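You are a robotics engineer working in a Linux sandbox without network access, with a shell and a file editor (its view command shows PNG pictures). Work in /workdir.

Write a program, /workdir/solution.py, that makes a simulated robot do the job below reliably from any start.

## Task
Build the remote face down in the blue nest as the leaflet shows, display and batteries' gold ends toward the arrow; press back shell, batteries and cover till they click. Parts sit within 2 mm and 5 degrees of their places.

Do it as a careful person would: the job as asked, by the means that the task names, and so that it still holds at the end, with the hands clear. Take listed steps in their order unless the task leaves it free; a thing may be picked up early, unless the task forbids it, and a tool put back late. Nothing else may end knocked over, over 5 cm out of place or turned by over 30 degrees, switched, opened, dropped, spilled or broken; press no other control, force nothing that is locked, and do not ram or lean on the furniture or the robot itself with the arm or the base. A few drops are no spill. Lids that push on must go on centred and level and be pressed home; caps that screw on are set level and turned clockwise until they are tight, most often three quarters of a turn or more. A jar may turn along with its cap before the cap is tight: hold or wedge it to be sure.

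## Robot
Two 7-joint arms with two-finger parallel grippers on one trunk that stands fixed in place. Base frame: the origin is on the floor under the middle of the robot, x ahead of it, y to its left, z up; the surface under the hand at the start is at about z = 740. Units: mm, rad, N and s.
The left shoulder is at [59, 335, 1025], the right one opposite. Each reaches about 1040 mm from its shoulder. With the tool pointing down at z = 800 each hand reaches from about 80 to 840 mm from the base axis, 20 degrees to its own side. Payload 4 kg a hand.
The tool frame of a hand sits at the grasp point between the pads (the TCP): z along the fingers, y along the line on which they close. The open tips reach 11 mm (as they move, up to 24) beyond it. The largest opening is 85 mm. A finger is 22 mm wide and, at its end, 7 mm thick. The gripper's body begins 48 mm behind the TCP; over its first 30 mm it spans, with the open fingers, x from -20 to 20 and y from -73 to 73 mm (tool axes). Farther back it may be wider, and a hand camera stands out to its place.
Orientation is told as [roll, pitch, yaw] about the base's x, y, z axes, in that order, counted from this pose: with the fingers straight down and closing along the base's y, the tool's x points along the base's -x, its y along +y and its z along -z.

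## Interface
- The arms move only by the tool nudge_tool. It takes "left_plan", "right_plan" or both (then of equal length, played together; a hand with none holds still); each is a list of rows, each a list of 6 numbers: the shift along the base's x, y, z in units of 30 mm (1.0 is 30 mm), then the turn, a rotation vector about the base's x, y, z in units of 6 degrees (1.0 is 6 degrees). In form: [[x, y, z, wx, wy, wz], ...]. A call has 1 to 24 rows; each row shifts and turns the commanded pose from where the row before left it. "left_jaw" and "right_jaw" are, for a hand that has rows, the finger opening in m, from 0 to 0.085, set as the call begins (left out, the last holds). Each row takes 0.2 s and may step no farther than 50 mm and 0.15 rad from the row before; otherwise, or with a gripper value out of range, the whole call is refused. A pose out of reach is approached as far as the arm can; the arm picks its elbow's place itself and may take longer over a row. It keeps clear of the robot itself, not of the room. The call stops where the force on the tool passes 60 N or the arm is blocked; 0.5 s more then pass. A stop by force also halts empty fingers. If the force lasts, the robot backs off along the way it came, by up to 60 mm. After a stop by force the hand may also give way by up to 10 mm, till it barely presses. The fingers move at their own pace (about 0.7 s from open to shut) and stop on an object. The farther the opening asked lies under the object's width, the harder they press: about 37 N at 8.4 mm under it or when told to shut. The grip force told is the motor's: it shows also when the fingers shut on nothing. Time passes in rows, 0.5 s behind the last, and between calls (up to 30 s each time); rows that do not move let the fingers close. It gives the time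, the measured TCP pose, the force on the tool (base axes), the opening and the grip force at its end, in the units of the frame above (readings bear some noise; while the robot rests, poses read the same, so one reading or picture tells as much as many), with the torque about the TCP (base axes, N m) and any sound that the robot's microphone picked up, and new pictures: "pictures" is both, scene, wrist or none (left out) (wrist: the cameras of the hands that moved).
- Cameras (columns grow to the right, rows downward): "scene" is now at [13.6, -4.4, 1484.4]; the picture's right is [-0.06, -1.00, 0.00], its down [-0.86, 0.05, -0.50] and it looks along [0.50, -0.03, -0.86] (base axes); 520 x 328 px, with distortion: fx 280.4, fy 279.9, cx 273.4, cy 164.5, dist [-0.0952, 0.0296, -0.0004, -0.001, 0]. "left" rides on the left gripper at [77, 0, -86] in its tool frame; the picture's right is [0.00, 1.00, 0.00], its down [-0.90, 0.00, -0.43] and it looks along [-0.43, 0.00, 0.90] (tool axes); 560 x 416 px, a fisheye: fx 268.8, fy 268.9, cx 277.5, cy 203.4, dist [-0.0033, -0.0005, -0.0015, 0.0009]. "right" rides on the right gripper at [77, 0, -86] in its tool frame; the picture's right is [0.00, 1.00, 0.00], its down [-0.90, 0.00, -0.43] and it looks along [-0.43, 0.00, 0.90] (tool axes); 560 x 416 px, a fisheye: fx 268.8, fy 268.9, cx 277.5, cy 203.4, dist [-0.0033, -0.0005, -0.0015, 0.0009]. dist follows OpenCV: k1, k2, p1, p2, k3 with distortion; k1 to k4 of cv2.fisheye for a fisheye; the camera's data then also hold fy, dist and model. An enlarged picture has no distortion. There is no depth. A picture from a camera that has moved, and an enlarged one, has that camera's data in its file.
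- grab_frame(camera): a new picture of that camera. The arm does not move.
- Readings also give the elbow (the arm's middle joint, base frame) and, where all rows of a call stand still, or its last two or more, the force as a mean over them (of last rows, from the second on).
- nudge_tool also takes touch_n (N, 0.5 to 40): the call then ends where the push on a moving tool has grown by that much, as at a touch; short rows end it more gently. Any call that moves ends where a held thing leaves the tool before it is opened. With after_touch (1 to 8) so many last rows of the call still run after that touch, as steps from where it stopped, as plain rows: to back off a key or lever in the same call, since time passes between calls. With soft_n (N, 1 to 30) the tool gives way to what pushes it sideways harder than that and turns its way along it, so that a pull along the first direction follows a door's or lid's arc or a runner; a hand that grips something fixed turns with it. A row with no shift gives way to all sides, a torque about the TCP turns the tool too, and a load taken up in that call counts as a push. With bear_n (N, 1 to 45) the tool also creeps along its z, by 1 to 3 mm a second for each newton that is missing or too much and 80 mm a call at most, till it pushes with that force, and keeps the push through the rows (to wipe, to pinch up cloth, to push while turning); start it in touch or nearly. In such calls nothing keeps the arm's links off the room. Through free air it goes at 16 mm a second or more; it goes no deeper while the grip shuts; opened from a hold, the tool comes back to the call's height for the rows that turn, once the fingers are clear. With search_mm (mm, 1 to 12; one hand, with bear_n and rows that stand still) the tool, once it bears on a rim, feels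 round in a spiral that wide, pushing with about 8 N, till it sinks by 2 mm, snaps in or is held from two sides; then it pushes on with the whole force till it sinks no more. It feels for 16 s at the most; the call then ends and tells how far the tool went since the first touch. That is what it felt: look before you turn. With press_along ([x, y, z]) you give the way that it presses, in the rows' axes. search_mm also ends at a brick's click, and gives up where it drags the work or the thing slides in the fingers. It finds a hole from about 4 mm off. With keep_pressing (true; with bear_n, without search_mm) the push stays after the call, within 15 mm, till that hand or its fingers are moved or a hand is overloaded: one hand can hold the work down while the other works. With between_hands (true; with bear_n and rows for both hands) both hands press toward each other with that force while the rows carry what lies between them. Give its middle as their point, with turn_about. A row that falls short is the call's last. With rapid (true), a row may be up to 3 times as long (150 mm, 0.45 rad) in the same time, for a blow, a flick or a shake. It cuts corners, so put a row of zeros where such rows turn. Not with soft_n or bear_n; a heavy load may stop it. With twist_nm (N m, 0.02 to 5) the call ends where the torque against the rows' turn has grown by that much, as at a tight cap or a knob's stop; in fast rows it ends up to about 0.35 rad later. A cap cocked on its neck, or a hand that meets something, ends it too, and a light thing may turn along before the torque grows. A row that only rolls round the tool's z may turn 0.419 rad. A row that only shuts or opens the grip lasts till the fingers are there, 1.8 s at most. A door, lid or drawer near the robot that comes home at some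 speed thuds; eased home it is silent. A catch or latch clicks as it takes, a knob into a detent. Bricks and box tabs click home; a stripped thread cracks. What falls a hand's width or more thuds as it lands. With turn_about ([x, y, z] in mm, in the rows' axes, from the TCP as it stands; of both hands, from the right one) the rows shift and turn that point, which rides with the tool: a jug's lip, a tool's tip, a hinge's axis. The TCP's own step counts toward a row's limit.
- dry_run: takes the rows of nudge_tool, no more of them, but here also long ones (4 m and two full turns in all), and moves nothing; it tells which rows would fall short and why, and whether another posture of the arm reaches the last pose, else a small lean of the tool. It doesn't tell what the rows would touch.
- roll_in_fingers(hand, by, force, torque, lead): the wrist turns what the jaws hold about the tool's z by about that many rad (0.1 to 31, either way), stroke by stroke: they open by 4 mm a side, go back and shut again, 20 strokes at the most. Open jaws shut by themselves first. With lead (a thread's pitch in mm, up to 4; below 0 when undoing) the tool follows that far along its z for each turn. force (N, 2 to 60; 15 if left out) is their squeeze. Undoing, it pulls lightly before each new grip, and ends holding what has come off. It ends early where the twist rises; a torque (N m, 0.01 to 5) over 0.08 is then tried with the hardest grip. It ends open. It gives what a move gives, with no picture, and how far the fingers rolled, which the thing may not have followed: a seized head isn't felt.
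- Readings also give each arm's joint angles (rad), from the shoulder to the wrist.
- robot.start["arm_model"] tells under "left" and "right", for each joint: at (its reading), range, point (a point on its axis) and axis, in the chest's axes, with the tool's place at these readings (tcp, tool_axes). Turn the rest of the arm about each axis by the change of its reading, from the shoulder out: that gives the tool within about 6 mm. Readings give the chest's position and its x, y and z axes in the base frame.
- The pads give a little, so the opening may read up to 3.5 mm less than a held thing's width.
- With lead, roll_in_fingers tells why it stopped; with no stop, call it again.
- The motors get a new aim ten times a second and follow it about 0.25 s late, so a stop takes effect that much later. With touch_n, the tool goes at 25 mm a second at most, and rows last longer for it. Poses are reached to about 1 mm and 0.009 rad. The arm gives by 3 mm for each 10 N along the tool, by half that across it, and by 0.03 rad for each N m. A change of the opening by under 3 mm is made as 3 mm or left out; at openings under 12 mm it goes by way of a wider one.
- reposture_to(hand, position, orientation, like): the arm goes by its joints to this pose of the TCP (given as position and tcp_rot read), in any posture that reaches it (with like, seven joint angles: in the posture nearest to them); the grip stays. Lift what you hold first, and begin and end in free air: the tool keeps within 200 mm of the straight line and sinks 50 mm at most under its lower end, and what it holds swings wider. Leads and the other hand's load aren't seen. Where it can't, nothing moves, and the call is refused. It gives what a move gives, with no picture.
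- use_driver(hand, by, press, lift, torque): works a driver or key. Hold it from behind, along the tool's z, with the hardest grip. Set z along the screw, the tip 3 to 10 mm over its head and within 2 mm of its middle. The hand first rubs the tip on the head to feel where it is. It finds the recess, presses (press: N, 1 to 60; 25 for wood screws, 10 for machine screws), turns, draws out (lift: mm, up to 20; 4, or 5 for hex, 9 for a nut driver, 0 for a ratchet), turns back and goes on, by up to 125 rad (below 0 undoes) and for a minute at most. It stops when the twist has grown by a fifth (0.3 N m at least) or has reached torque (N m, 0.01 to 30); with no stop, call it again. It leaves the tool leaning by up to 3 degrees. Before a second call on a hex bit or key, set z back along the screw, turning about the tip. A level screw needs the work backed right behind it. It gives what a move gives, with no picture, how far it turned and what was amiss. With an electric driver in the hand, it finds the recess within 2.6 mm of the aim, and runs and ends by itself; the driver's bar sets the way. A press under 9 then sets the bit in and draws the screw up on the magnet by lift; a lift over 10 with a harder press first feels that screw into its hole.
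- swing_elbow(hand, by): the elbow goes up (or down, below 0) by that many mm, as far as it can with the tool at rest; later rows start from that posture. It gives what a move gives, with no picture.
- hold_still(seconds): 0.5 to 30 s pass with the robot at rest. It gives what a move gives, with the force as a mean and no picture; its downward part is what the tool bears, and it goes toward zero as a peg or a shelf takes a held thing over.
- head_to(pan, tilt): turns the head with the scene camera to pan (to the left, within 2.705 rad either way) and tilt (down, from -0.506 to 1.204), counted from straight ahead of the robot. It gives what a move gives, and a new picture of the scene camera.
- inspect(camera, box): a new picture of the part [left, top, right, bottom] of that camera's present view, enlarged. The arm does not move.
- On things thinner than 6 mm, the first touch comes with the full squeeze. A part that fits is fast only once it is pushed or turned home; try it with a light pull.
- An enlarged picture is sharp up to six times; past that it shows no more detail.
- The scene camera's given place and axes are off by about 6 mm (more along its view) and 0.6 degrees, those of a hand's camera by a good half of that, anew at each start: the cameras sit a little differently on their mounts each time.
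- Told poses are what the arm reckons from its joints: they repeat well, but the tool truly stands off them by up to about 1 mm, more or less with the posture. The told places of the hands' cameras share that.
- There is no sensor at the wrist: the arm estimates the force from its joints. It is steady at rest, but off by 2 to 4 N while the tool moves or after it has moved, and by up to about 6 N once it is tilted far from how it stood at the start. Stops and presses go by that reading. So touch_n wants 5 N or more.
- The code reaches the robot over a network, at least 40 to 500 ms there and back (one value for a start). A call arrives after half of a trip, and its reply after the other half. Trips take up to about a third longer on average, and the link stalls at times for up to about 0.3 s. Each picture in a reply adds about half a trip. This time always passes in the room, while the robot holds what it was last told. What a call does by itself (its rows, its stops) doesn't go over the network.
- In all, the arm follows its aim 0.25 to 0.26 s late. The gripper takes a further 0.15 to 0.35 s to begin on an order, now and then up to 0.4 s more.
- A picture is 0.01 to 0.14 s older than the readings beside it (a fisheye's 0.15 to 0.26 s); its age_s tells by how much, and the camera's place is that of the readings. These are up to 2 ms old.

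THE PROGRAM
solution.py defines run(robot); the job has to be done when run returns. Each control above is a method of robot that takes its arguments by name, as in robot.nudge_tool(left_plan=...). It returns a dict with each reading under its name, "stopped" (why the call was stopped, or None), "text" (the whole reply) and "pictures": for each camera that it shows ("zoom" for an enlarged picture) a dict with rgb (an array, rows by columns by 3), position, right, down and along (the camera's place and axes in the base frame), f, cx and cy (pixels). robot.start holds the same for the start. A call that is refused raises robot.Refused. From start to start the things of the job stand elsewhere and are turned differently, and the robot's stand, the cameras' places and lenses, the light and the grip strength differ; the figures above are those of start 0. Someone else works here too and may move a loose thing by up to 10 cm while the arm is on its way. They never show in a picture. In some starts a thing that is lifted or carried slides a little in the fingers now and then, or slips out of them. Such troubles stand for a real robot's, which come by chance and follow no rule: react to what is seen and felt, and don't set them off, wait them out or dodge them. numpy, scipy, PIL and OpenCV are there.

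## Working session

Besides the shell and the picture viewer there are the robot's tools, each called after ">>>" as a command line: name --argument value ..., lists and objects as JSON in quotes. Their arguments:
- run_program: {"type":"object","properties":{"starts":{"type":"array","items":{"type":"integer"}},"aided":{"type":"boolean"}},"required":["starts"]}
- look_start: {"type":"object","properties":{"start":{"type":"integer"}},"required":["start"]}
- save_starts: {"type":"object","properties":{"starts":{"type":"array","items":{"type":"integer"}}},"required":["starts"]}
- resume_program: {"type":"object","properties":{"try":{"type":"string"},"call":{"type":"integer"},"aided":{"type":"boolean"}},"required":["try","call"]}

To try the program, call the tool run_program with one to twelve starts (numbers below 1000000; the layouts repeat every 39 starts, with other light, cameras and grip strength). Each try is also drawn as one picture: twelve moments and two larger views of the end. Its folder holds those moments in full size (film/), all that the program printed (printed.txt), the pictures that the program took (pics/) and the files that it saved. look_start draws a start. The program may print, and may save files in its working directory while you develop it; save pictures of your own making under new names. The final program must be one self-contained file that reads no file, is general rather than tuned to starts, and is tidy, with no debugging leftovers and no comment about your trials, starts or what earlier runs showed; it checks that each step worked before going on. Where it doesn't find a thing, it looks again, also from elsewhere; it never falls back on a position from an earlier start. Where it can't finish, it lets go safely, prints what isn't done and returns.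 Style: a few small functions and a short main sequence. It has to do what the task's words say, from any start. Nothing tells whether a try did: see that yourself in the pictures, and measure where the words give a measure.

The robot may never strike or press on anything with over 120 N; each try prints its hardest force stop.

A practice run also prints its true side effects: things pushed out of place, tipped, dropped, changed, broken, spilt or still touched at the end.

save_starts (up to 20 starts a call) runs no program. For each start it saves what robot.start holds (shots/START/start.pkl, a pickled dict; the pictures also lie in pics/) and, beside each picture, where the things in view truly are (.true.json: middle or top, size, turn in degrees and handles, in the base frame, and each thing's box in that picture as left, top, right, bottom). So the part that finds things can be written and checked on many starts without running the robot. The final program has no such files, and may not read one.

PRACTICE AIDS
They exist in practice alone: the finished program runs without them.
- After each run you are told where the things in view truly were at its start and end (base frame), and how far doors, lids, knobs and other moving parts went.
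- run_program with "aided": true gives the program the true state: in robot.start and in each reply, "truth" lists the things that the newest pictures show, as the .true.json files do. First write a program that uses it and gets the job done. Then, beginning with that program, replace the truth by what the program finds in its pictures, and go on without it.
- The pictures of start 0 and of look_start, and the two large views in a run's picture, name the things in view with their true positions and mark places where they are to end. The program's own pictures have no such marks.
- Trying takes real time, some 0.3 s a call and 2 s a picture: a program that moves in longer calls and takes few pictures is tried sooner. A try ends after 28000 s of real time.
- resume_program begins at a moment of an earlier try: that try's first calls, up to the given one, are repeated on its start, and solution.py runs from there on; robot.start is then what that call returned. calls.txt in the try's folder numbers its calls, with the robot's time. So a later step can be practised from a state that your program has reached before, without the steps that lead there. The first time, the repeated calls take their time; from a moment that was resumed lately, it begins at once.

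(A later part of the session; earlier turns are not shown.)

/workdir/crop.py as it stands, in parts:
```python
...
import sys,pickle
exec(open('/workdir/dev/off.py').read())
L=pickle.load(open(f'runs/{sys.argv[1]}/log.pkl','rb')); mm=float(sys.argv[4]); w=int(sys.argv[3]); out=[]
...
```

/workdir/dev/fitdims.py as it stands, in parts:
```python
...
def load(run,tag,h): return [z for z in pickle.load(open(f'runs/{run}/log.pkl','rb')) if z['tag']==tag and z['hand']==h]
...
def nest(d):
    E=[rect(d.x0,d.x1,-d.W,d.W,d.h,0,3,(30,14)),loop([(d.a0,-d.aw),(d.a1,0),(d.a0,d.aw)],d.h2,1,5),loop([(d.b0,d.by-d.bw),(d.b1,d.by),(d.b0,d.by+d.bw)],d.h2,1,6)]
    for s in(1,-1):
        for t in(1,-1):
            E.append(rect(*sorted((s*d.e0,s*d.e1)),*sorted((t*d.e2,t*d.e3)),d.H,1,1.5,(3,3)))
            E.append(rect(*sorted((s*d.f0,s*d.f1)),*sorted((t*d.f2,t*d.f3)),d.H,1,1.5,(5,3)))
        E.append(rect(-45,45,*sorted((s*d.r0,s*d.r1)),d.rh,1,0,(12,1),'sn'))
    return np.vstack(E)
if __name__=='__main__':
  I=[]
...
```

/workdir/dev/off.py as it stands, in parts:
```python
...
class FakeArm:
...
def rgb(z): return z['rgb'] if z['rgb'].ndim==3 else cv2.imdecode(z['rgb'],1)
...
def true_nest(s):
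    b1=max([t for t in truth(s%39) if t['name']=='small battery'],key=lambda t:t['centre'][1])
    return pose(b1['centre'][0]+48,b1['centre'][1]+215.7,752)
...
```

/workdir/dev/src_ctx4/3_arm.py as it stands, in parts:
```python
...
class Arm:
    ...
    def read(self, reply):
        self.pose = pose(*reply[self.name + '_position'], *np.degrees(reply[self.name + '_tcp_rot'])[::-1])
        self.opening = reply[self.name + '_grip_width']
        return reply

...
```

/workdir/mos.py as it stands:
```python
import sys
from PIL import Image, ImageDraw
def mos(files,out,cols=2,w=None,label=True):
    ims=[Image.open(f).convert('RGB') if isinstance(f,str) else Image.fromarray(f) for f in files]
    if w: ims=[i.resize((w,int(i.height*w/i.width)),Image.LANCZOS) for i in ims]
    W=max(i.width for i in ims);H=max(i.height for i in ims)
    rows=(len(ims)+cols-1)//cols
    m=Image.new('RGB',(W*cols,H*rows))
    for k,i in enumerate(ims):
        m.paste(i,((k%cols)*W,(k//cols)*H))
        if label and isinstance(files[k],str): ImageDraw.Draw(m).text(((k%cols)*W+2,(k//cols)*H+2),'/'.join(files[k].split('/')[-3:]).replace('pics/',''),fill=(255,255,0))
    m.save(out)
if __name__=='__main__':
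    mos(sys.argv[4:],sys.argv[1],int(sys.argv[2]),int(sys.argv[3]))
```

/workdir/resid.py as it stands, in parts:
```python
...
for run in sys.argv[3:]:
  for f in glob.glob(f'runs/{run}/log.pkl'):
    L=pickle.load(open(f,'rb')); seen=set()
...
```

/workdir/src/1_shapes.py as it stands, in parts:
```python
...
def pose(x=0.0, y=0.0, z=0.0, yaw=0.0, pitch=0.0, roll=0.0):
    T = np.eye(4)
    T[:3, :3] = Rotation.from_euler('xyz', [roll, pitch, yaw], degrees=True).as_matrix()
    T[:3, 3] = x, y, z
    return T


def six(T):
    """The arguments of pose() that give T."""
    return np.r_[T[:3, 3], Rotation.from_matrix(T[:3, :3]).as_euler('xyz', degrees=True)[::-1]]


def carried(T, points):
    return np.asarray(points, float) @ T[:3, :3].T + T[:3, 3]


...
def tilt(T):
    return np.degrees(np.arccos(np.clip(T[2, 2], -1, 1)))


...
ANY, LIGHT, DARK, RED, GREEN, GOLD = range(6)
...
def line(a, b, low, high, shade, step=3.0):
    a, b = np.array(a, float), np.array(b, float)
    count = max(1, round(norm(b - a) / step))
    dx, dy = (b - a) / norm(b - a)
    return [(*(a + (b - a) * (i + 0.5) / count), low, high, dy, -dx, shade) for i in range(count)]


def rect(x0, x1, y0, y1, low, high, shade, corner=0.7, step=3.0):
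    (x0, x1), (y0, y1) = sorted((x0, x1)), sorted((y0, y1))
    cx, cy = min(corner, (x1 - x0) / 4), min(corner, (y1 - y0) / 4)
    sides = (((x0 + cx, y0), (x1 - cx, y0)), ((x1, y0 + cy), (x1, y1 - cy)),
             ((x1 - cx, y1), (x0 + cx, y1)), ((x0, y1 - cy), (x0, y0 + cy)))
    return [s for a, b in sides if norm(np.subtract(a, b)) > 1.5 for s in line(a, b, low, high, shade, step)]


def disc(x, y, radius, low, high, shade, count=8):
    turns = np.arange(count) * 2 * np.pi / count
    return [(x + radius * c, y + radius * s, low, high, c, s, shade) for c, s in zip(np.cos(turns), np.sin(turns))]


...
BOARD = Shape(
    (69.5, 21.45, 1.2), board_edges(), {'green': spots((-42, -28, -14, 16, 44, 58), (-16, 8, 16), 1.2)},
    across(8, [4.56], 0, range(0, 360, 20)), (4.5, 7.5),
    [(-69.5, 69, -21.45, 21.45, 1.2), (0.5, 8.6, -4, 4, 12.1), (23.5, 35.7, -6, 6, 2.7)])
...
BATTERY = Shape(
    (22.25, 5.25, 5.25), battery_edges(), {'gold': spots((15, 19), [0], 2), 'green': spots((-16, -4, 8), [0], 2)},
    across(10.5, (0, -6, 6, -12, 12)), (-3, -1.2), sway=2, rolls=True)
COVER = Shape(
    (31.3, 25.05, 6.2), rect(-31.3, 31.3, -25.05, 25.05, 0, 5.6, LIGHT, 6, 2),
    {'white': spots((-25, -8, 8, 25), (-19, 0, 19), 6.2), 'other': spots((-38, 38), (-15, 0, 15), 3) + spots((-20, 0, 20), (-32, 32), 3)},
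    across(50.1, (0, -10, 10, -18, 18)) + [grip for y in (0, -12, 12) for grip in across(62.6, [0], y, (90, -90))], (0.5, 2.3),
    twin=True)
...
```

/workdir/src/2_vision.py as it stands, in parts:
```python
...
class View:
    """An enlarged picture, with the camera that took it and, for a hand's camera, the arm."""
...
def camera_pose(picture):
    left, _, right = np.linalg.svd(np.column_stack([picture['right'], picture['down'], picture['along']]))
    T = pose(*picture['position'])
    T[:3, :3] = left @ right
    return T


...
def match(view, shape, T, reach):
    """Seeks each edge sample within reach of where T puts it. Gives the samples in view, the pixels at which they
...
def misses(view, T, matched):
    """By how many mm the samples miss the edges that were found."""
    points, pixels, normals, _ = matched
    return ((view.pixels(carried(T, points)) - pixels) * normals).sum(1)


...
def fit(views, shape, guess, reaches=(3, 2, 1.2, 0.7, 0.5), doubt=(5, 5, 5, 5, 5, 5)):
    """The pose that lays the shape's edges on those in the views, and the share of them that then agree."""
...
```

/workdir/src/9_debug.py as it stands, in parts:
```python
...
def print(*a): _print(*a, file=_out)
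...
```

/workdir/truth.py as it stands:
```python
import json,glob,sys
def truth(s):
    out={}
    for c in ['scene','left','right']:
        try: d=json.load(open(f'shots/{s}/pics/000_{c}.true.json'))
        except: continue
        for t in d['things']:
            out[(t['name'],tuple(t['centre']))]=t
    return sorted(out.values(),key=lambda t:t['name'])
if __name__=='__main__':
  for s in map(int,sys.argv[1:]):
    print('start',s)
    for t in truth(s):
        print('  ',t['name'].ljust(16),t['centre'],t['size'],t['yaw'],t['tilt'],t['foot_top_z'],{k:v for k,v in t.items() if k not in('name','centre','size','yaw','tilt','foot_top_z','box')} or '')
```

View /tmp/m.png

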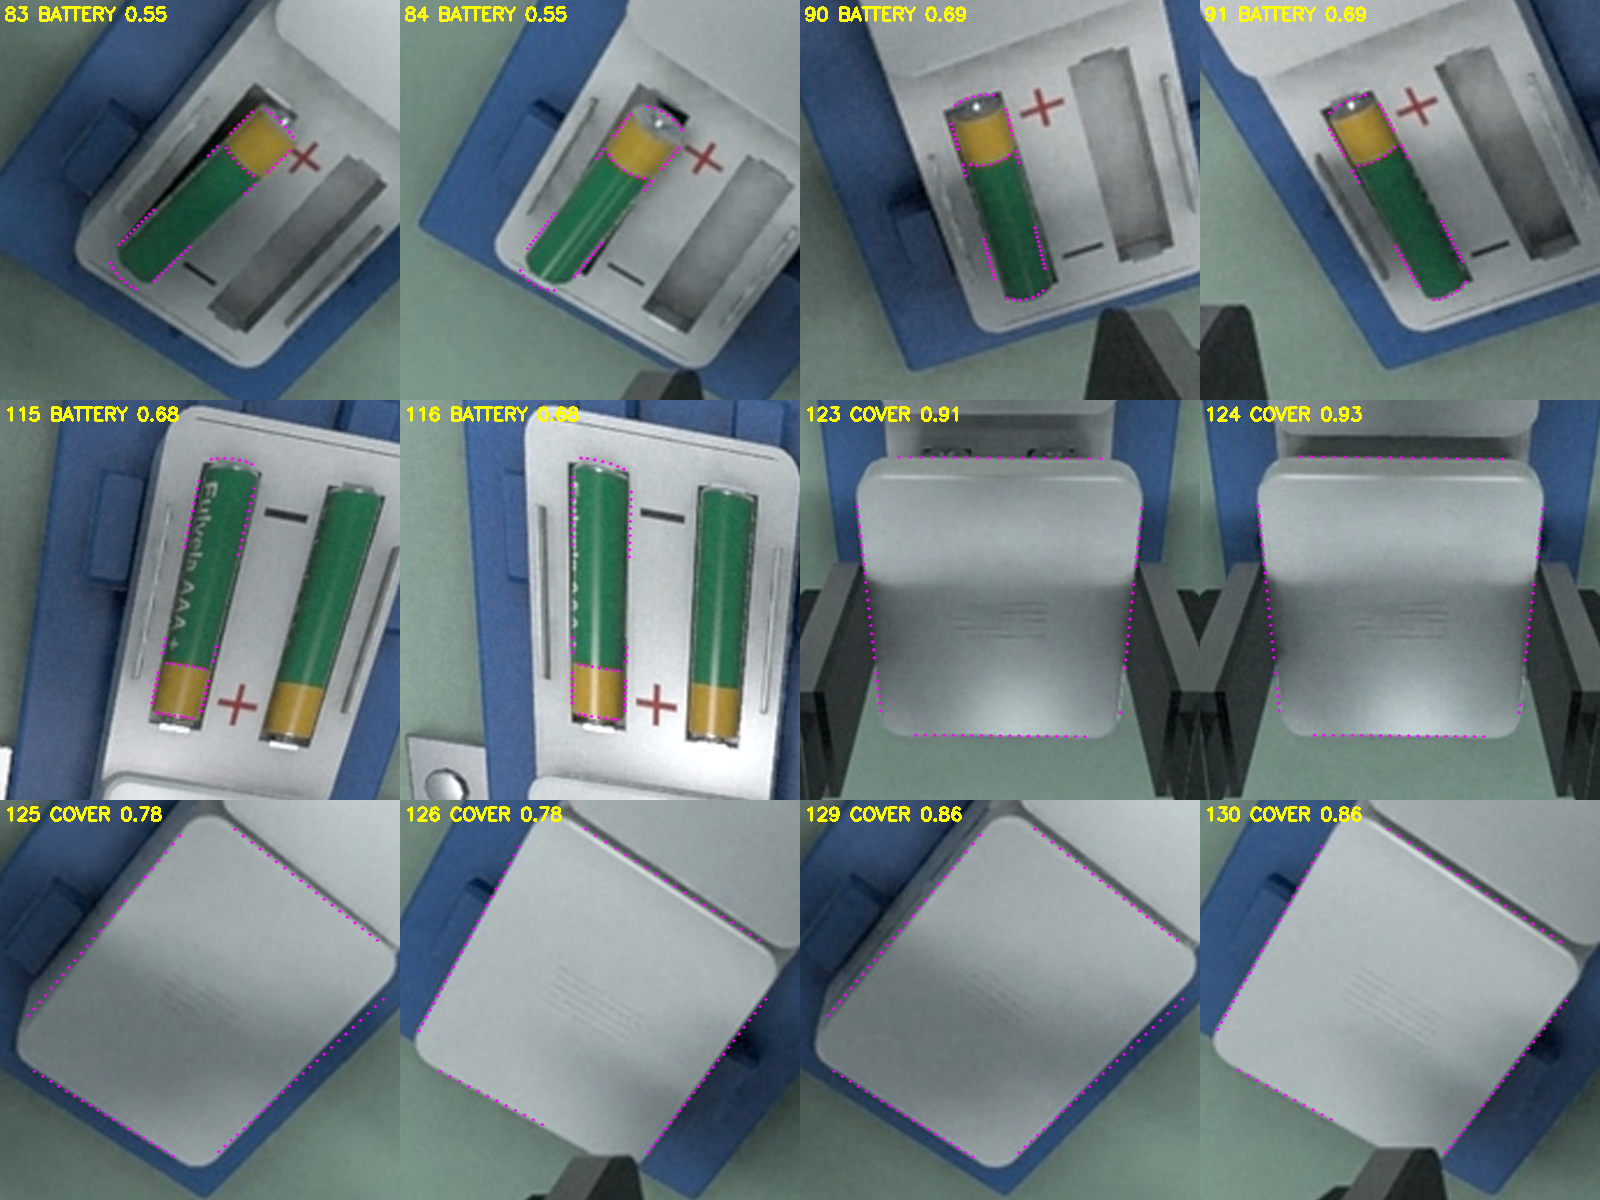

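```bash
cd /workdir && cat > /tmp/b.py <<'E'
exec(open('/workdir/dev/off.py').read())
def V(z):
    z=dict(z); z['rgb']=rgb(z); a=FakeArm(); a.camera_error=z['cal']; a.opening=z['jaw']; a.pose=z['H']; return View(z,a)
def pairs(run,name):
    L=pickle.load(open(f'runs/{run}/log.pkl','rb')); i=0; out=[]
    while i<len(L)-1:
        F=[f for f in L[i]['fits'] if f[0]=='check' and f[1]==name]
        if F: out.append((i,[V(L[i]),V(L[i+1])],F)); i+=1
        i+=1
    return out
def bat(g=10.4,f=19.6,r=-21.9,R=5.25,sides=True,span=50,n=9):
    found=[]
    for a,b,shade in ((-21,-8,GREEN),(6,9.5,GREEN),(11.5,18.5,GOLD)) if sides else ():
        found += line((a, -R), (b, -R), 0, 0, shade, 1.2) + line((b, R), (a, R), 0, 0, shade, 1.2)
    for turn in np.radians(np.linspace(-span,span,n)):
        y,z=R*np.sin(turn),R*np.cos(turn)
        found+=[(g,y,z,z,-1,0,GOLD),(f,y,z,z,1,0,GOLD),(r,y,z,z,-1,0,GREEN)]
    return replace(BATTERY,edges=found,boxes=())
if __name__=='__main__':
  sh=bat(); G={}
  for run in ('035_start2','035_start3','035_start30'):
    for i,W,F in pairs(run,'BATTERY'):
        T=max(F,key=lambda f:f[3])[2]
        if T[2,3]>760: continue
        T,q=fit(W,sh,T@pose(1.9),(2,1.2,.7,.5),(5,5,5,8,2,2)); print(run,i,six(T).round(1),round(q,2))
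        for v in W:
            m=match(v,sh,T,1.0); r=misses(v,T,m)
            for p,ri,w in zip(m[0],r,m[3]):
                k=round(p[0],1) if round(p[0],1) in (10.4,19.6,-21.9) else 'side'
                G.setdefault(k,[]).append((ri,w))
  for k,a in G.items(): a=np.array(a); print(k,np.percentile(a[:,0],[10,25,50,75,90]),a[:,1].mean())
E
python /tmp/b.py
```

```text
035_start2 79 [ 577.7 -280.8  757.1    0.1    0.9    0. ] 0.93
035_start2 82 [ 577.8 -280.9  757.     0.3    0.4    0.2] 0.89
035_start3 72 [ 577.6 -181.4  757.6    0.     0.6   -0.1] 0.97
035_start3 75 [ 578.  -181.1  757.1    0.3   -1.6   -0.1] 0.95
035_start3 78 [ 577.7 -180.9  756.6    1.5    1.3    0. ] 0.91
035_start3 102 [ 577.6 -106.4  756.9   -0.     1.1   -0.1] 0.92
035_start3 105 [ 578.1 -106.1  757.3    0.2   -1.1   -0. ] 0.88
035_start3 108 [ 577.4 -106.5  757.    -0.1    1.1   -0.1] 0.92
035_start30 68 [ 577.8 -231.3  757.6   -0.3    1.2   -0.2] 0.97
035_start30 71 [ 578.2 -231.2  756.3   -0.    -2.1   -0.2] 0.91
035_start30 80 [ 577.8 -156.3  757.6   -0.1    0.8   -0.2] 0.97
035_start30 83 [ 577.9 -156.1  756.9    0.    -1.8   -0. ] 0.88
035_start30 86 [ 578.  -156.4  757.3   -0.1    0.6   -0.2] 0.96
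035_start30 89 [ 577.7 -156.4  756.8   -0.2    0.8   -0.2] 0.91
side [-0.43 -0.24 -0.08 -0.    0.06] 0.9943127680521505
10.4 [-0.08 -0.03  0.05  0.18  0.29] 1.0
19.6 [-0.02  0.17  0.28  0.4   0.48] 1.0
-21.9 [-0.07  0.01  0.12  0.31  0.74] 0.9878113827148041
```

```bash
cd /workdir && cat > /tmp/b2.py <<'E'
exec(open('/tmp/b.py').read().split("if __name__")[0])
def nestof(run): return true_nest(int(run.split('start')[1]))
A=bat(11.15,20.7,-21.2,5.2); Bm=bat(11.15,20.7,-21.2,5.2,False,60,15)
for run in ('035_start2','035_start3','035_start30'):
    n=nestof(run); P=[p for p in pairs(run,'BATTERY') if max(p[2],key=lambda f:f[3])[2][2,3]>760]
    for i,W,F in P[:3]+P[-3:]:
        g=F[0][4]; y=12*np.sign((inv(n)@g)[1,3]); o=[]
        for sh in (A,Bm):
            T,q=max((fit(W,sh,n@pose(-46,y,z),(*wide,1.2,.7,.5),(5,5,5,8,2,2)) for wide in ((),(4,3,2)) for z in (14,19)),key=lambda f:f[1])
            o+=[six(inv(n)@T)[:5].round(1),round(q,2)]
        print(run[-2:],i,*o)
E
python /tmp/b2.py | sed -E 's/ +/ /g'
```

```text
t2 87 [-47.1 12.2 18.4 -3.8 -1.8] 0.76 [-47.3 11.7 18.1 -2.4 -0.7] 0.8
t2 92 [-46.6 12.7 19.7 -1.1 2.5] 0.57 [-46.2 14.7 21.2 -6.4 0.1] 0.57
t2 94 [-46.1 11.6 15.1 0. -0.2] 0.66 [-46.2 13.7 14.8 0.8 1. ] 0.76
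t2 118 [-46.3 11.6 13.6 0.6 -0.2] 0.78 [-45.6 13.9 15. 1.4 -0.7] 0.95
t2 120 [-46.1 12.1 14.3 -0.4 -0.2] 0.7 [-45.7 12.3 15.2 0.8 -0.7] 0.93
t2 122 [-46.1 11.9 14.4 -0.4 -0.2] 0.69 [-46. 12. 14.6 -1.1 -0.3] 0.91
t3 83 [-47. 11.2 18.9 -4.2 -1.7] 0.78 [-47.1 10.5 18.8 -7.1 -1.4] 0.92
t3 88 [-46.4 11.4 18. -3.7 -0.6] 0.79 [-47.2 13.9 16.2 -3.7 0.8] 0.85
t3 90 [-46.7 12.5 13.9 0.3 0.4] 0.79 [-45.8 11.6 15.6 -1.9 -0.4] 0.91
t3 100 [-45.9 12.3 13.8 0.3 0.7] 0.75 [-45. 10.2 15.5 -0.8 0.1] 0.88
t3 113 [-45.6 -12.2 19.4 -2.3 1.1] 0.64 [-45.6 -10.7 20.8 -3.3 1.7] 0.86
t3 115 [-45.9 -12.7 14.1 -0.6 1.4] 0.71 [-45.8 -12. 15. -1.4 0.5] 0.91
30 76 [-46.5 12. 18.5 -3.4 0.9] 0.81 [-45.8 15. 18.8 -3.1 1.1] 0.73
30 78 [-46.8 11.7 13.3 -2.2 1.2] 0.71 [-46.9 12.5 13.1 -4.6 1.7] 0.89
30 94 [-47.1 -12.1 18.6 2.7 1.8] 0.65 [-47.3 -11.2 17.7 -0.9 0.7] 0.83
30 115 [-45.6 -11.6 18.8 -2.7 4. ] 0.7 [-45.3 -9. 21.6 -1.9 1.5] 0.66
30 118 [-45.8 -11.4 18.6 -2.8 3.6] 0.67 [-45.5 -9.9 20.3 -2.6 1.7] 0.67
30 123 [-46.5 -11.3 16.3 -0.2 0.5] 0.39 [-50.4 -11.5 4.9 -1.8 -1.1] 0.52
```

```bash
cd /workdir && cat > /tmp/b3.py <<'E'
exec(open('/tmp/b.py').read().split("if __name__")[0])
def nestof(run): return true_nest(int(run.split('start')[1]))
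def board(shade,step,fine):
    found = rect(-69.5, 65.45, -21.45, 21.45, 0, 1.2, shade, 1,step) + rect(23.54, 35.66, -6.06, 6.06, 1.2, 2.7, ANY, 1, fine)
    found += disc(4.56, 0, 4, 1.2, 12.1, ANY,12)
    for side in (1, -1):
        found += rect(-56.7, -49.6, 9 * side, 15 * side, 1.3, 1.3, ANY, 0.7, fine)
    return replace(BOARD,edges=found,boxes=())
Ms=(board(GREEN,3,2),board(GREEN,6,1),board(GREEN,99,1))
for run in ('035_start2','035_start3','035_start30'):
    n=nestof(run)
    for i,W,F in pairs(run,'BOARD'):
        g=F[0][4]; o=[]; seat=norm((inv(n)@g)[:2,3])<5
        if seat: g=n@pose(-1,0,5)
        for sh in Ms:
            T,q=max((fit(W,sh,g,(*wide,1.2,.7,.5),(5,5,5,8,10,10)) for wide in ((),(4,3,2))),key=lambda f:f[1])
            o+=[six(inv(n)@T)[[0,1,2,4,5] if seat else [2,4,5]].round(1),round(q,2)]
        print(run[-2:],i,*o)
C=replace(COVER,edges=rect(-30.9,30.9,-24.65,24.65,5.9,5.9,ANY,6,2),boxes=())
C2=replace(COVER,edges=rect(-31.3,31.3,-25.05,25.05,5.6,5.6,LIGHT,6,2),boxes=())
n=nestof('035_start3')
for i,W,F in pairs('035_start3','COVER')[2:6]:
    o=[]
    for sh in (C,C2):
        T,q=max((fit(W,sh,n@pose(-45,0,17),(*wide,1.2,.7,.5),(5,5,1,8,1,1)) for wide in ((),(4,3,2))),key=lambda f:f[1])
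        o+=[six(inv(n)@T).round(1),round(q,2)]
    print(i,*o)
E
python /tmp/b3.py | sed -E 's/ +/ /g'
```

```text
t2 46 [-6.9 1. 0.1] 0.76 [-6.9 1.1 -0. ] 0.86 [-6.9 1.1 -0.2] 0.97
t2 51 [-1.3 0.4 5.2 0.6 0.9] 0.62 [-1.3 0.4 5. 0.6 0.3] 0.77 [-1.3 0.3 4.8 0.7 0.2] 0.95
t2 56 [-1.3 -0.3 5.5 0.3 -3.5] 0.7 [-1.2 -0.2 4.6 0. -1.6] 0.78 [-1.1 -0.2 4.3 0.4 0.5] 0.93
t2 61 [-0.8 -0.7 4.6 0.2 -3.1] 0.67 [-0.8 -0.6 3.9 -0. -2.1] 0.7 [-0.9 -0.6 3.2 0.5 -0.8] 0.81
t2 66 [-0.8 -0.6 5.7 0.1 -3.1] 0.74 [-0.8 -0.5 4.8 0.3 -1.6] 0.8 [-0.8 -0.5 4.6 0.5 -0.1] 0.97
t3 46 [-8.4 -0.1 -0.6] 0.8 [-8.5 -0.2 -0.3] 0.86 [-8.6 -0.2 -0.1] 0.97
t3 51 [-0.9 -0.7 4.6 0.3 -0.7] 0.68 [-0.9 -0.7 4.5 0.4 -0.5] 0.81 [-0.8 -0.7 4.4 0.4 -0.4] 0.98
t3 56 [-1. -0.7 4.5 0.3 0.3] 0.73 [-1. -0.7 4.5 0.3 0.3] 0.83 [-1. -0.8 4.4 0.4 0. ] 0.96
t3 61 [-0.7 -0.2 5.4 0.3 4. ] 0.78 [-0.8 -0.3 4.6 0.4 1.5] 0.82 [-0.8 -0.3 4.6 0.4 0. ] 0.96
30 46 [-6.1 5.5 0.4] 0.85 [-6. 5.6 0.5] 0.88 [-6.1 5.8 0.4] 0.92
30 49 [-4.8 9.9 5. ] 0.05 [-4.3 9.1 5. ] 0.1 [-4.7 9.3 5.6] 0.15
30 52 [ -4.3 -3.2 -15.4] 0.11 [ -2.1 -0.8 -14.5] 0.13 [-8.8 8.5 -6.9] 0.28
30 57 [-0.5 -0.4 5.7 0.3 -4. ] 0.77 [-0.5 -0.3 4.8 0.3 -1.5] 0.79 [-0.5 -0.3 4.7 0.5 -0. ] 0.97
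125 [-44.6 -0. 17.4 0.9 0.5 -1.1] 0.84 [-44.9 -0.3 16.9 0.9 -0.4 0. ] 0.99
127 [-45.1 -0.7 17.3 0.5 0.5 -1.1] 0.85 [-45.4 -0.9 16.8 0.4 -0.4 -0.1] 0.99
129 [-45.5 -0.7 16.8 0.2 0.8 -1.6] 0.83 [-45.9 -0.9 16.3 0.1 0. -0.5] 0.99
131 [-45.2 -0.6 17.5 0.1 0.6 -1.3] 0.84 [-45.5 -0.8 16.9 0. -0.3 -0.2] 0.99
```

```bash
cd /workdir && for s in 2 3 30 25; do echo; echo == $s; awk '/^ *locate/{p=$2 $3} /fit follow_shell/{for(i=1;i<=NF;i++) if($i ~ /^q/) printf "%s%s ", (p!=o? "\n" substr(p,1,8) ":" : ""), $i; o=p}' runs/035_start$s/dbg.txt | tr '\n' ' ' | cut -c1-420; done; echo; grep "fit follow" runs/035_start2/dbg.txt | sed -E 's/ +/ /g' | cut -c18-100 | sed -n '1,16p'
```

```text
== 2
 display:q0.99  keypad:q1.00  infrared:q0.97  circuitb:q0.92 q0.89 q0.82 q0.92  backshel:q0.35 q0.37 q0.43  firstbat:q0.83 q0.85 q0.84 q0.84 q0.84 q0.83 q0.81 q0.84 q0.75 q0.83 

== 3
 display:q1.00  keypad:q1.00  infrared:q0.92  circuitb:q0.93 q0.92 q0.92  backshel:q0.24 q0.24  firstbat:q0.86 q0.78 q0.88 q0.91 q0.90 q0.85 q0.90 q0.88  secondba:q0.88 q0.93  batteryc:q0.43 q0.41 q0.40 q0.41 q0.39 q0.40 q0.40 q0.37 q0.40 q0.41 

== 30
 display:q1.00  keypad:q1.00  infrared:q0.93  circuitb:q0.92  backshel:q0.27 q0.30  firstbat:q0.86 q0.89  secondba:q0.82 q0.89 q0.91 q0.90 q0.90 q0.91 q0.90 q0.94 

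== 25
 display:q0.31 q0.32 q0.32 q0.25 q0.25 q0.26 q0.24 q0.25 q0.24 q0.24 q0.25 

 RIM [30, 31] q0.99 [ 0.1 -0. -0.1 0.1 0.1 -0.1] d [-0. -0.2 0.1 0.2 0. -0. ]
 RIM [37, 38] q1.00 [ 0.1 0.1 0. 0. 0.1 -0.1] d [-0. 0.1 0.2 -0. 0. -0. ]
 RIM [44, 45] q0.97 [-0. -0.3 0.4 -0.1 -0. 0.1] d [-0.4 -0.1 0.3 0. 0. 0. ]
 RIM [51, 52] q0.92 [-0.2 -0.1 0.3 0.1 0.1 -0. ] d [-0.1 0. 0.2 0. -0. 0. ]
 RIM [56, 57] q0.89 [-0.1 -0.4 -0.2 -0. -0. 0. ] d [-0. -0.1 0.2 -0.1 -0. 0. ]
 RIM [61, 62] q0.82 [-0.3 -0.7 -0.9 0.1 0. 0.1] d [ 0.2 -0.1 -0. 0.1 -0. 0. ]
 RIM [66, 67] q0.92 [ 0.1 -0.5 0.1 0.1 0. -0. ] d [ 0.2 -0.1 0.2 -0. -0. 0. ]
 RIM [73, 74] q0.35 [-0.8 -0.2 -0.1 -0.4 0.1 -0.1] d [-1. 0.1 0. -0.4 0. 0. ]
 RIM [75, 76] q0.37 [-0.5 -0.7 -0.2 -0.3 0.1 -0. ] d [-0.7 -0.1 0.1 -0.2 0. 0. ]
 RIM [77, 78] q0.43 [-1.2 -0.3 -0.7 -0.4 0.1 -0. ] d [-1.2 0.4 -0.1 -0.3 -0. 0. ]
 BACK [87, 88] q0.83 [-0.3 0.2 4.4 -0.2 -0. 0.1] d [0.8 0.4 0.1 0.2 0. 0. ]
 BACK [92, 93] q0.85 [-0.2 -0.2 4.5 -0.1 0. -0. ] d [ 0.2 -0.6 -0.1 -0.1 0. 0. ]
 BACK [108, 109] q0.84 [ 0.4 -0.5 4.4 -0.2 0.1 0.1] d [ 0.3 -0.1 0. 0. 0. 0. ]
 BACK [110, 111] q0.84 [ 0.3 -0.2 4.7 -0.2 0. 0.1] d [-0. -0. 0.1 0.1 0. 0. ]
 BACK [112, 113] q0.84 [ 0.2 -0.5 4.5 -0.2 0. 0.1] d [ 0. 0. 0.1 -0. 0. 0. ]
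 BACK [114, 115] q0.83 [-0. -0.4 4.4 -0.2 0. 0.1] d [-0.1 -0. 0.1 -0. 0. 0. ]
```

```bash
cd /workdir && cat > dev/elb.py <<'E'
exec(open('/workdir/dev/off.py').read())
R=[]
for f in glob.glob(f'/workdir/runs/{sys.argv[1]}/moves.pkl'):
    M=pickle.load(open(f,'rb')); nest=M[-1][4]
    for h,T,e,q,_ in M:
        s=1 if h=='left' else -1; S=np.array([60,330*s,1025.]); W=carried(T,[0,0,309.5])-S; e=np.array(e)-S
        u=W/norm(W); up=np.array([0,0,1.])-u*u[2]; up/=norm(up); out=np.cross(up,u)*s
        sw=np.degrees(np.arctan2(e@out,e@up)); z=T[:3,2]
        bear=np.degrees(np.arctan2(W[1],W[0]))*s
        R.append((sw,np.degrees(np.arctan2(z@out,z@up)),bear,norm(W),(six(T)[3]*s-bear+18)%360-18,tilt(T),e[1]*s,615-(e[1]+S[1]-nest[1,3])*s,s,int(f.split('start')[1].split('/')[0]),*(T[:3,3]-nest[:3,3])))
R=np.array(R); print(len(R)); print('swivel toolswivel bearing dist twist tilt elbow_out wallgap side start xyz')
for r in R[np.argsort(R[:,7])[:400:40]]: print(r.round())
A=np.c_[np.ones(len(R)),R[:,1],R[:,2],R[:,3]-550,R[:,4]-150]; c=np.linalg.lstsq(A,R[:,0],rcond=None)[0]; print(c,np.std(A@c-R[:,0]),np.std(R[:,0]),np.percentile(R[:,0],[1,50,99]))
E
python dev/elb.py '035*'
```

```text
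1097
swivel toolswivel bearing dist twist tilt elbow_out wallgap side start xyz
[  21.    0.   -0.  494.   23.    0.   93.   83.   -1.    3.  -82. -437.   76.]
[   5.    0.  -15.  442.   35.    0.   18.  208.   -1.   30. -255. -307.  268.]
[ -2.   1.  20. 549.  84.   1. 102. 242.   1.  30. -52. 455.  16.]
[  -3.   -0.    1.  692.   13.    0.   -2.  277.   -1.    2.   65. -348.  252.]
[  24.    0.  -24.  618.   25.    0.  -74.  300.   -1.   30.   -5. -135.   15.]
[  28.    1.  -34.  690.   26.    8. -158.  334.   -1.    3.   34.  -37.   90.]
[ -12.   -0.  -18.  567.  198.    0. -141.  367.   -1.   30.  -37. -216.   66.]
[ -17.   -1.   -6.  478.  186.   11. -109.  384.   -1.    2.  -35. -291.   29.]
[  22.   -0.  -31.  610.   27.    0. -102.  397.    1.    2.  -49.   12.   81.]
[  25.   -7.  -34.  698.   34.   12. -181.  407.   -1.   30.   74.    0.   42.]
[-6.84  0.35 -0.08  0.02 -0.18] 7.542113284181787 17.24487333954982 [-33.04   6.52  35.35]
```

```bash
cd /workdir && python - <<'E'
exec(open('/workdir/dev/off.py').read())
ims=[]
for s in (35,26,5,17):
    st=pickle.load(open(f'/workdir/shots/{s}/start.pkl','rb')); p=st['pictures']['scene']; n=true_nest(s)
    im=cv2.resize(p['rgb'],None,fx=1.5,fy=1.5,interpolation=cv2.INTER_CUBIC); im=np.clip(im*(240/np.percentile(im,99.5)),0,255).astype(np.uint8)
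    C=camera_pose(p)
    for y in (-615,615):
        P=carried(inv(C)@n,[(x,y,-12) for x in range(-400,401,50)])
        u,_=cv2.projectPoints(P,np.zeros(3),np.zeros(3),np.array([[p['f'],0,p['cx']],[0,p['f'],p['cy']],[0,0,1.]]),np.array(p['dist'],float))
        for a in u[:,0]*1.5: cv2.circle(im,(int(a[0]),int(a[1])),2,(255,0,0),-1)
    print(s,n[:2,3],st['left_elbow'],st['right_elbow']); ims.append(im)
mos(ims,'/tmp/m.png',2,760)
E
```

```text
35 [625.  159.7] [200.0, 395.1, 1415.9] [294.0, -322.2, 1374.0]
26 [625.  159.7] [267.9, 426.0, 1378.1] [284.2, -333.0, 1381.0]
5 [675.  -90.3] [184.2, 325.9, 1426.9] [231.0, -467.0, 1384.0]
17 [625.  -40.3] [204.1, 316.0, 1419.9] [258.9, -508.1, 1350.0]
```

View /tmp/m.png

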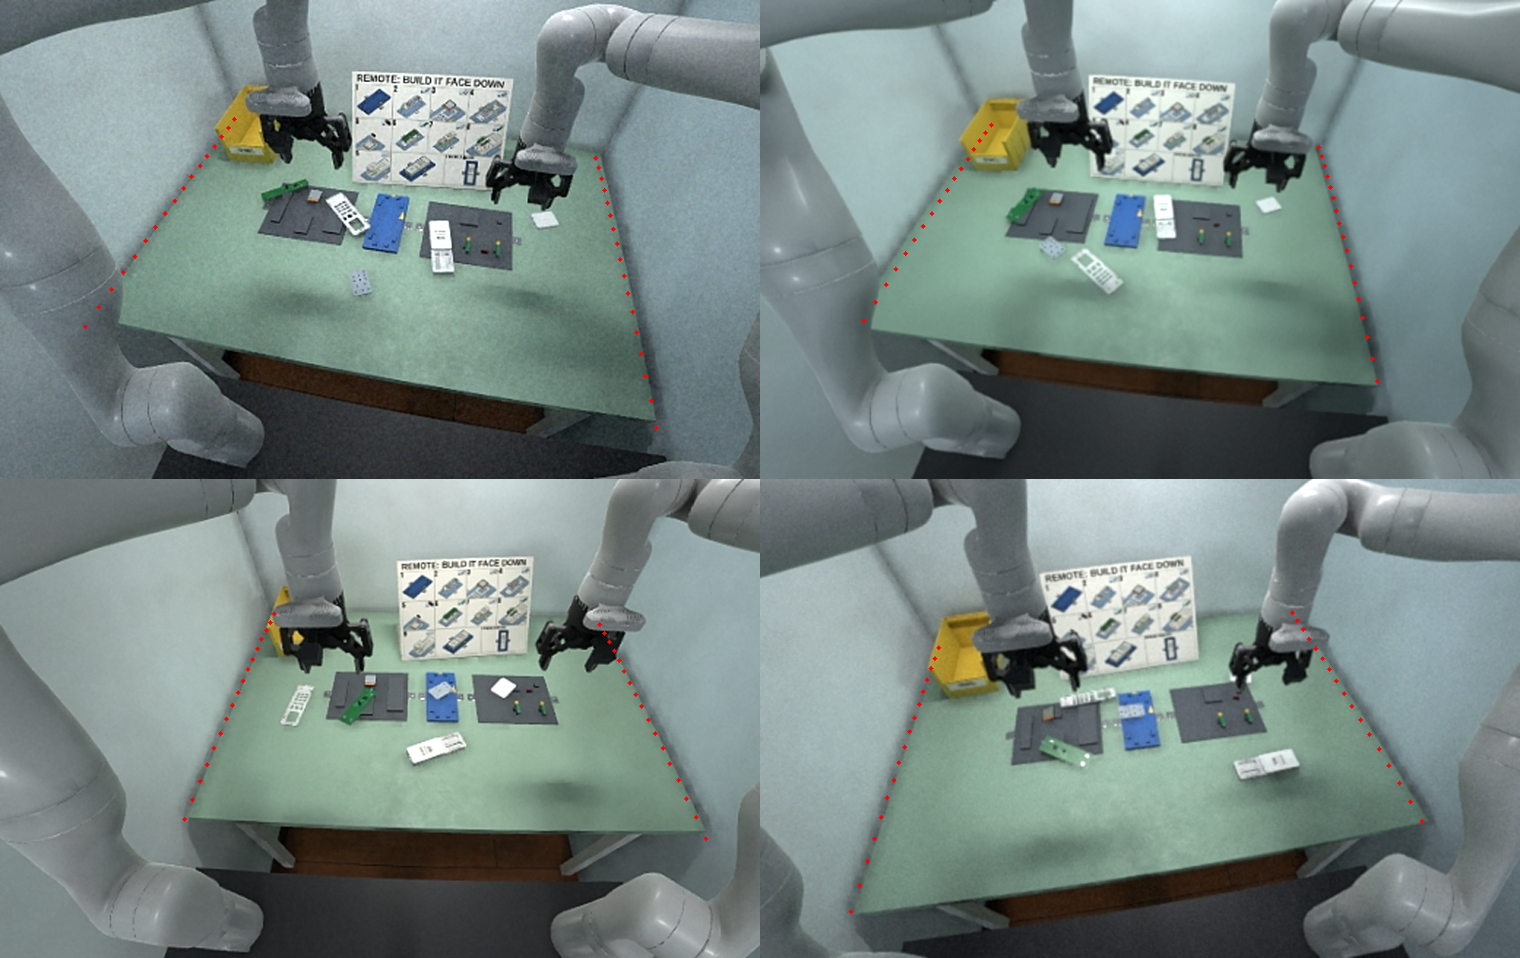

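```bash
cd /workdir && cat >> dev/elb.py <<'E'
import matplotlib; matplotlib.use('Agg'); import matplotlib.pyplot as plt
fig,ax=plt.subplots(1,2,figsize=(14,5)); sc=ax[0].scatter(R[:,4],R[:,0],c=R[:,3],s=8); plt.colorbar(sc); ax[0].grid()
sc=ax[1].scatter(R[:,4],R[:,0],c=R[:,1],s=8,cmap='coolwarm'); plt.colorbar(sc); plt.savefig('/tmp/m.png',dpi=80)
P=R[(abs(R[:,12]-268)<3)]; print('parking'); 
for s in (2,3,25,30):
    for side in (1,-1):
        p=P[(P[:,9]==s)&(P[:,8]==side)]
        if len(p): print(s,side,p[:,0].min().round(),p[:,0].max().round(),p[:,7].min().round(),p[0,4].round())
E
python dev/elb.py '035*' | tail -12
```

```text
swivel toolswivel bearing dist twist tilt elbow_out wallgap side start xyz
[  21.    0.   -0.  494.   23.    0.   93.   83.   -1.    3.  -82. -437.   76.]
[   5.    0.  -15.  442.   35.    0.   18.  208.   -1.   30. -255. -307.  268.]
[ -2.   1.  20. 549.  84.   1. 102. 242.   1.  30. -52. 455.  16.]
[  -3.   -0.    1.  692.   13.    0.   -2.  277.   -1.    2.   65. -348.  252.]
[  24.    0.  -24.  618.   25.    0.  -74.  300.   -1.   30.   -5. -135.   15.]
[  28.    1.  -34.  690.   26.    8. -158.  334.   -1.    3.   34.  -37.   90.]
[ -12.   -0.  -18.  567.  198.    0. -141.  367.   -1.   30.  -37. -216.   66.]
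[ -17.   -1.   -6.  478.  186.   11. -109.  384.   -1.    2.  -35. -291.   29.]
[  22.   -0.  -31.  610.   27.    0. -102.  397.    1.    2.  -49.   12.   81.]
[  25.   -7.  -34.  698.   34.   12. -181.  407.   -1.   30.   74.    0.   42.]
[-6.84  0.35 -0.08  0.02 -0.18] 7.542113284181787 17.24487333954982 [-33.04   6.52  35.35]Traceback (most recent call last):
  File "/workdir/dev/elb.py", line 14, in <module>
    import matplotlib; matplotlib.use('Agg'); import matplotlib.pyplot as plt
    ^^^^^^^^^^^^^^^^^
ModuleNotFoundError: No module named 'matplotlib'
```

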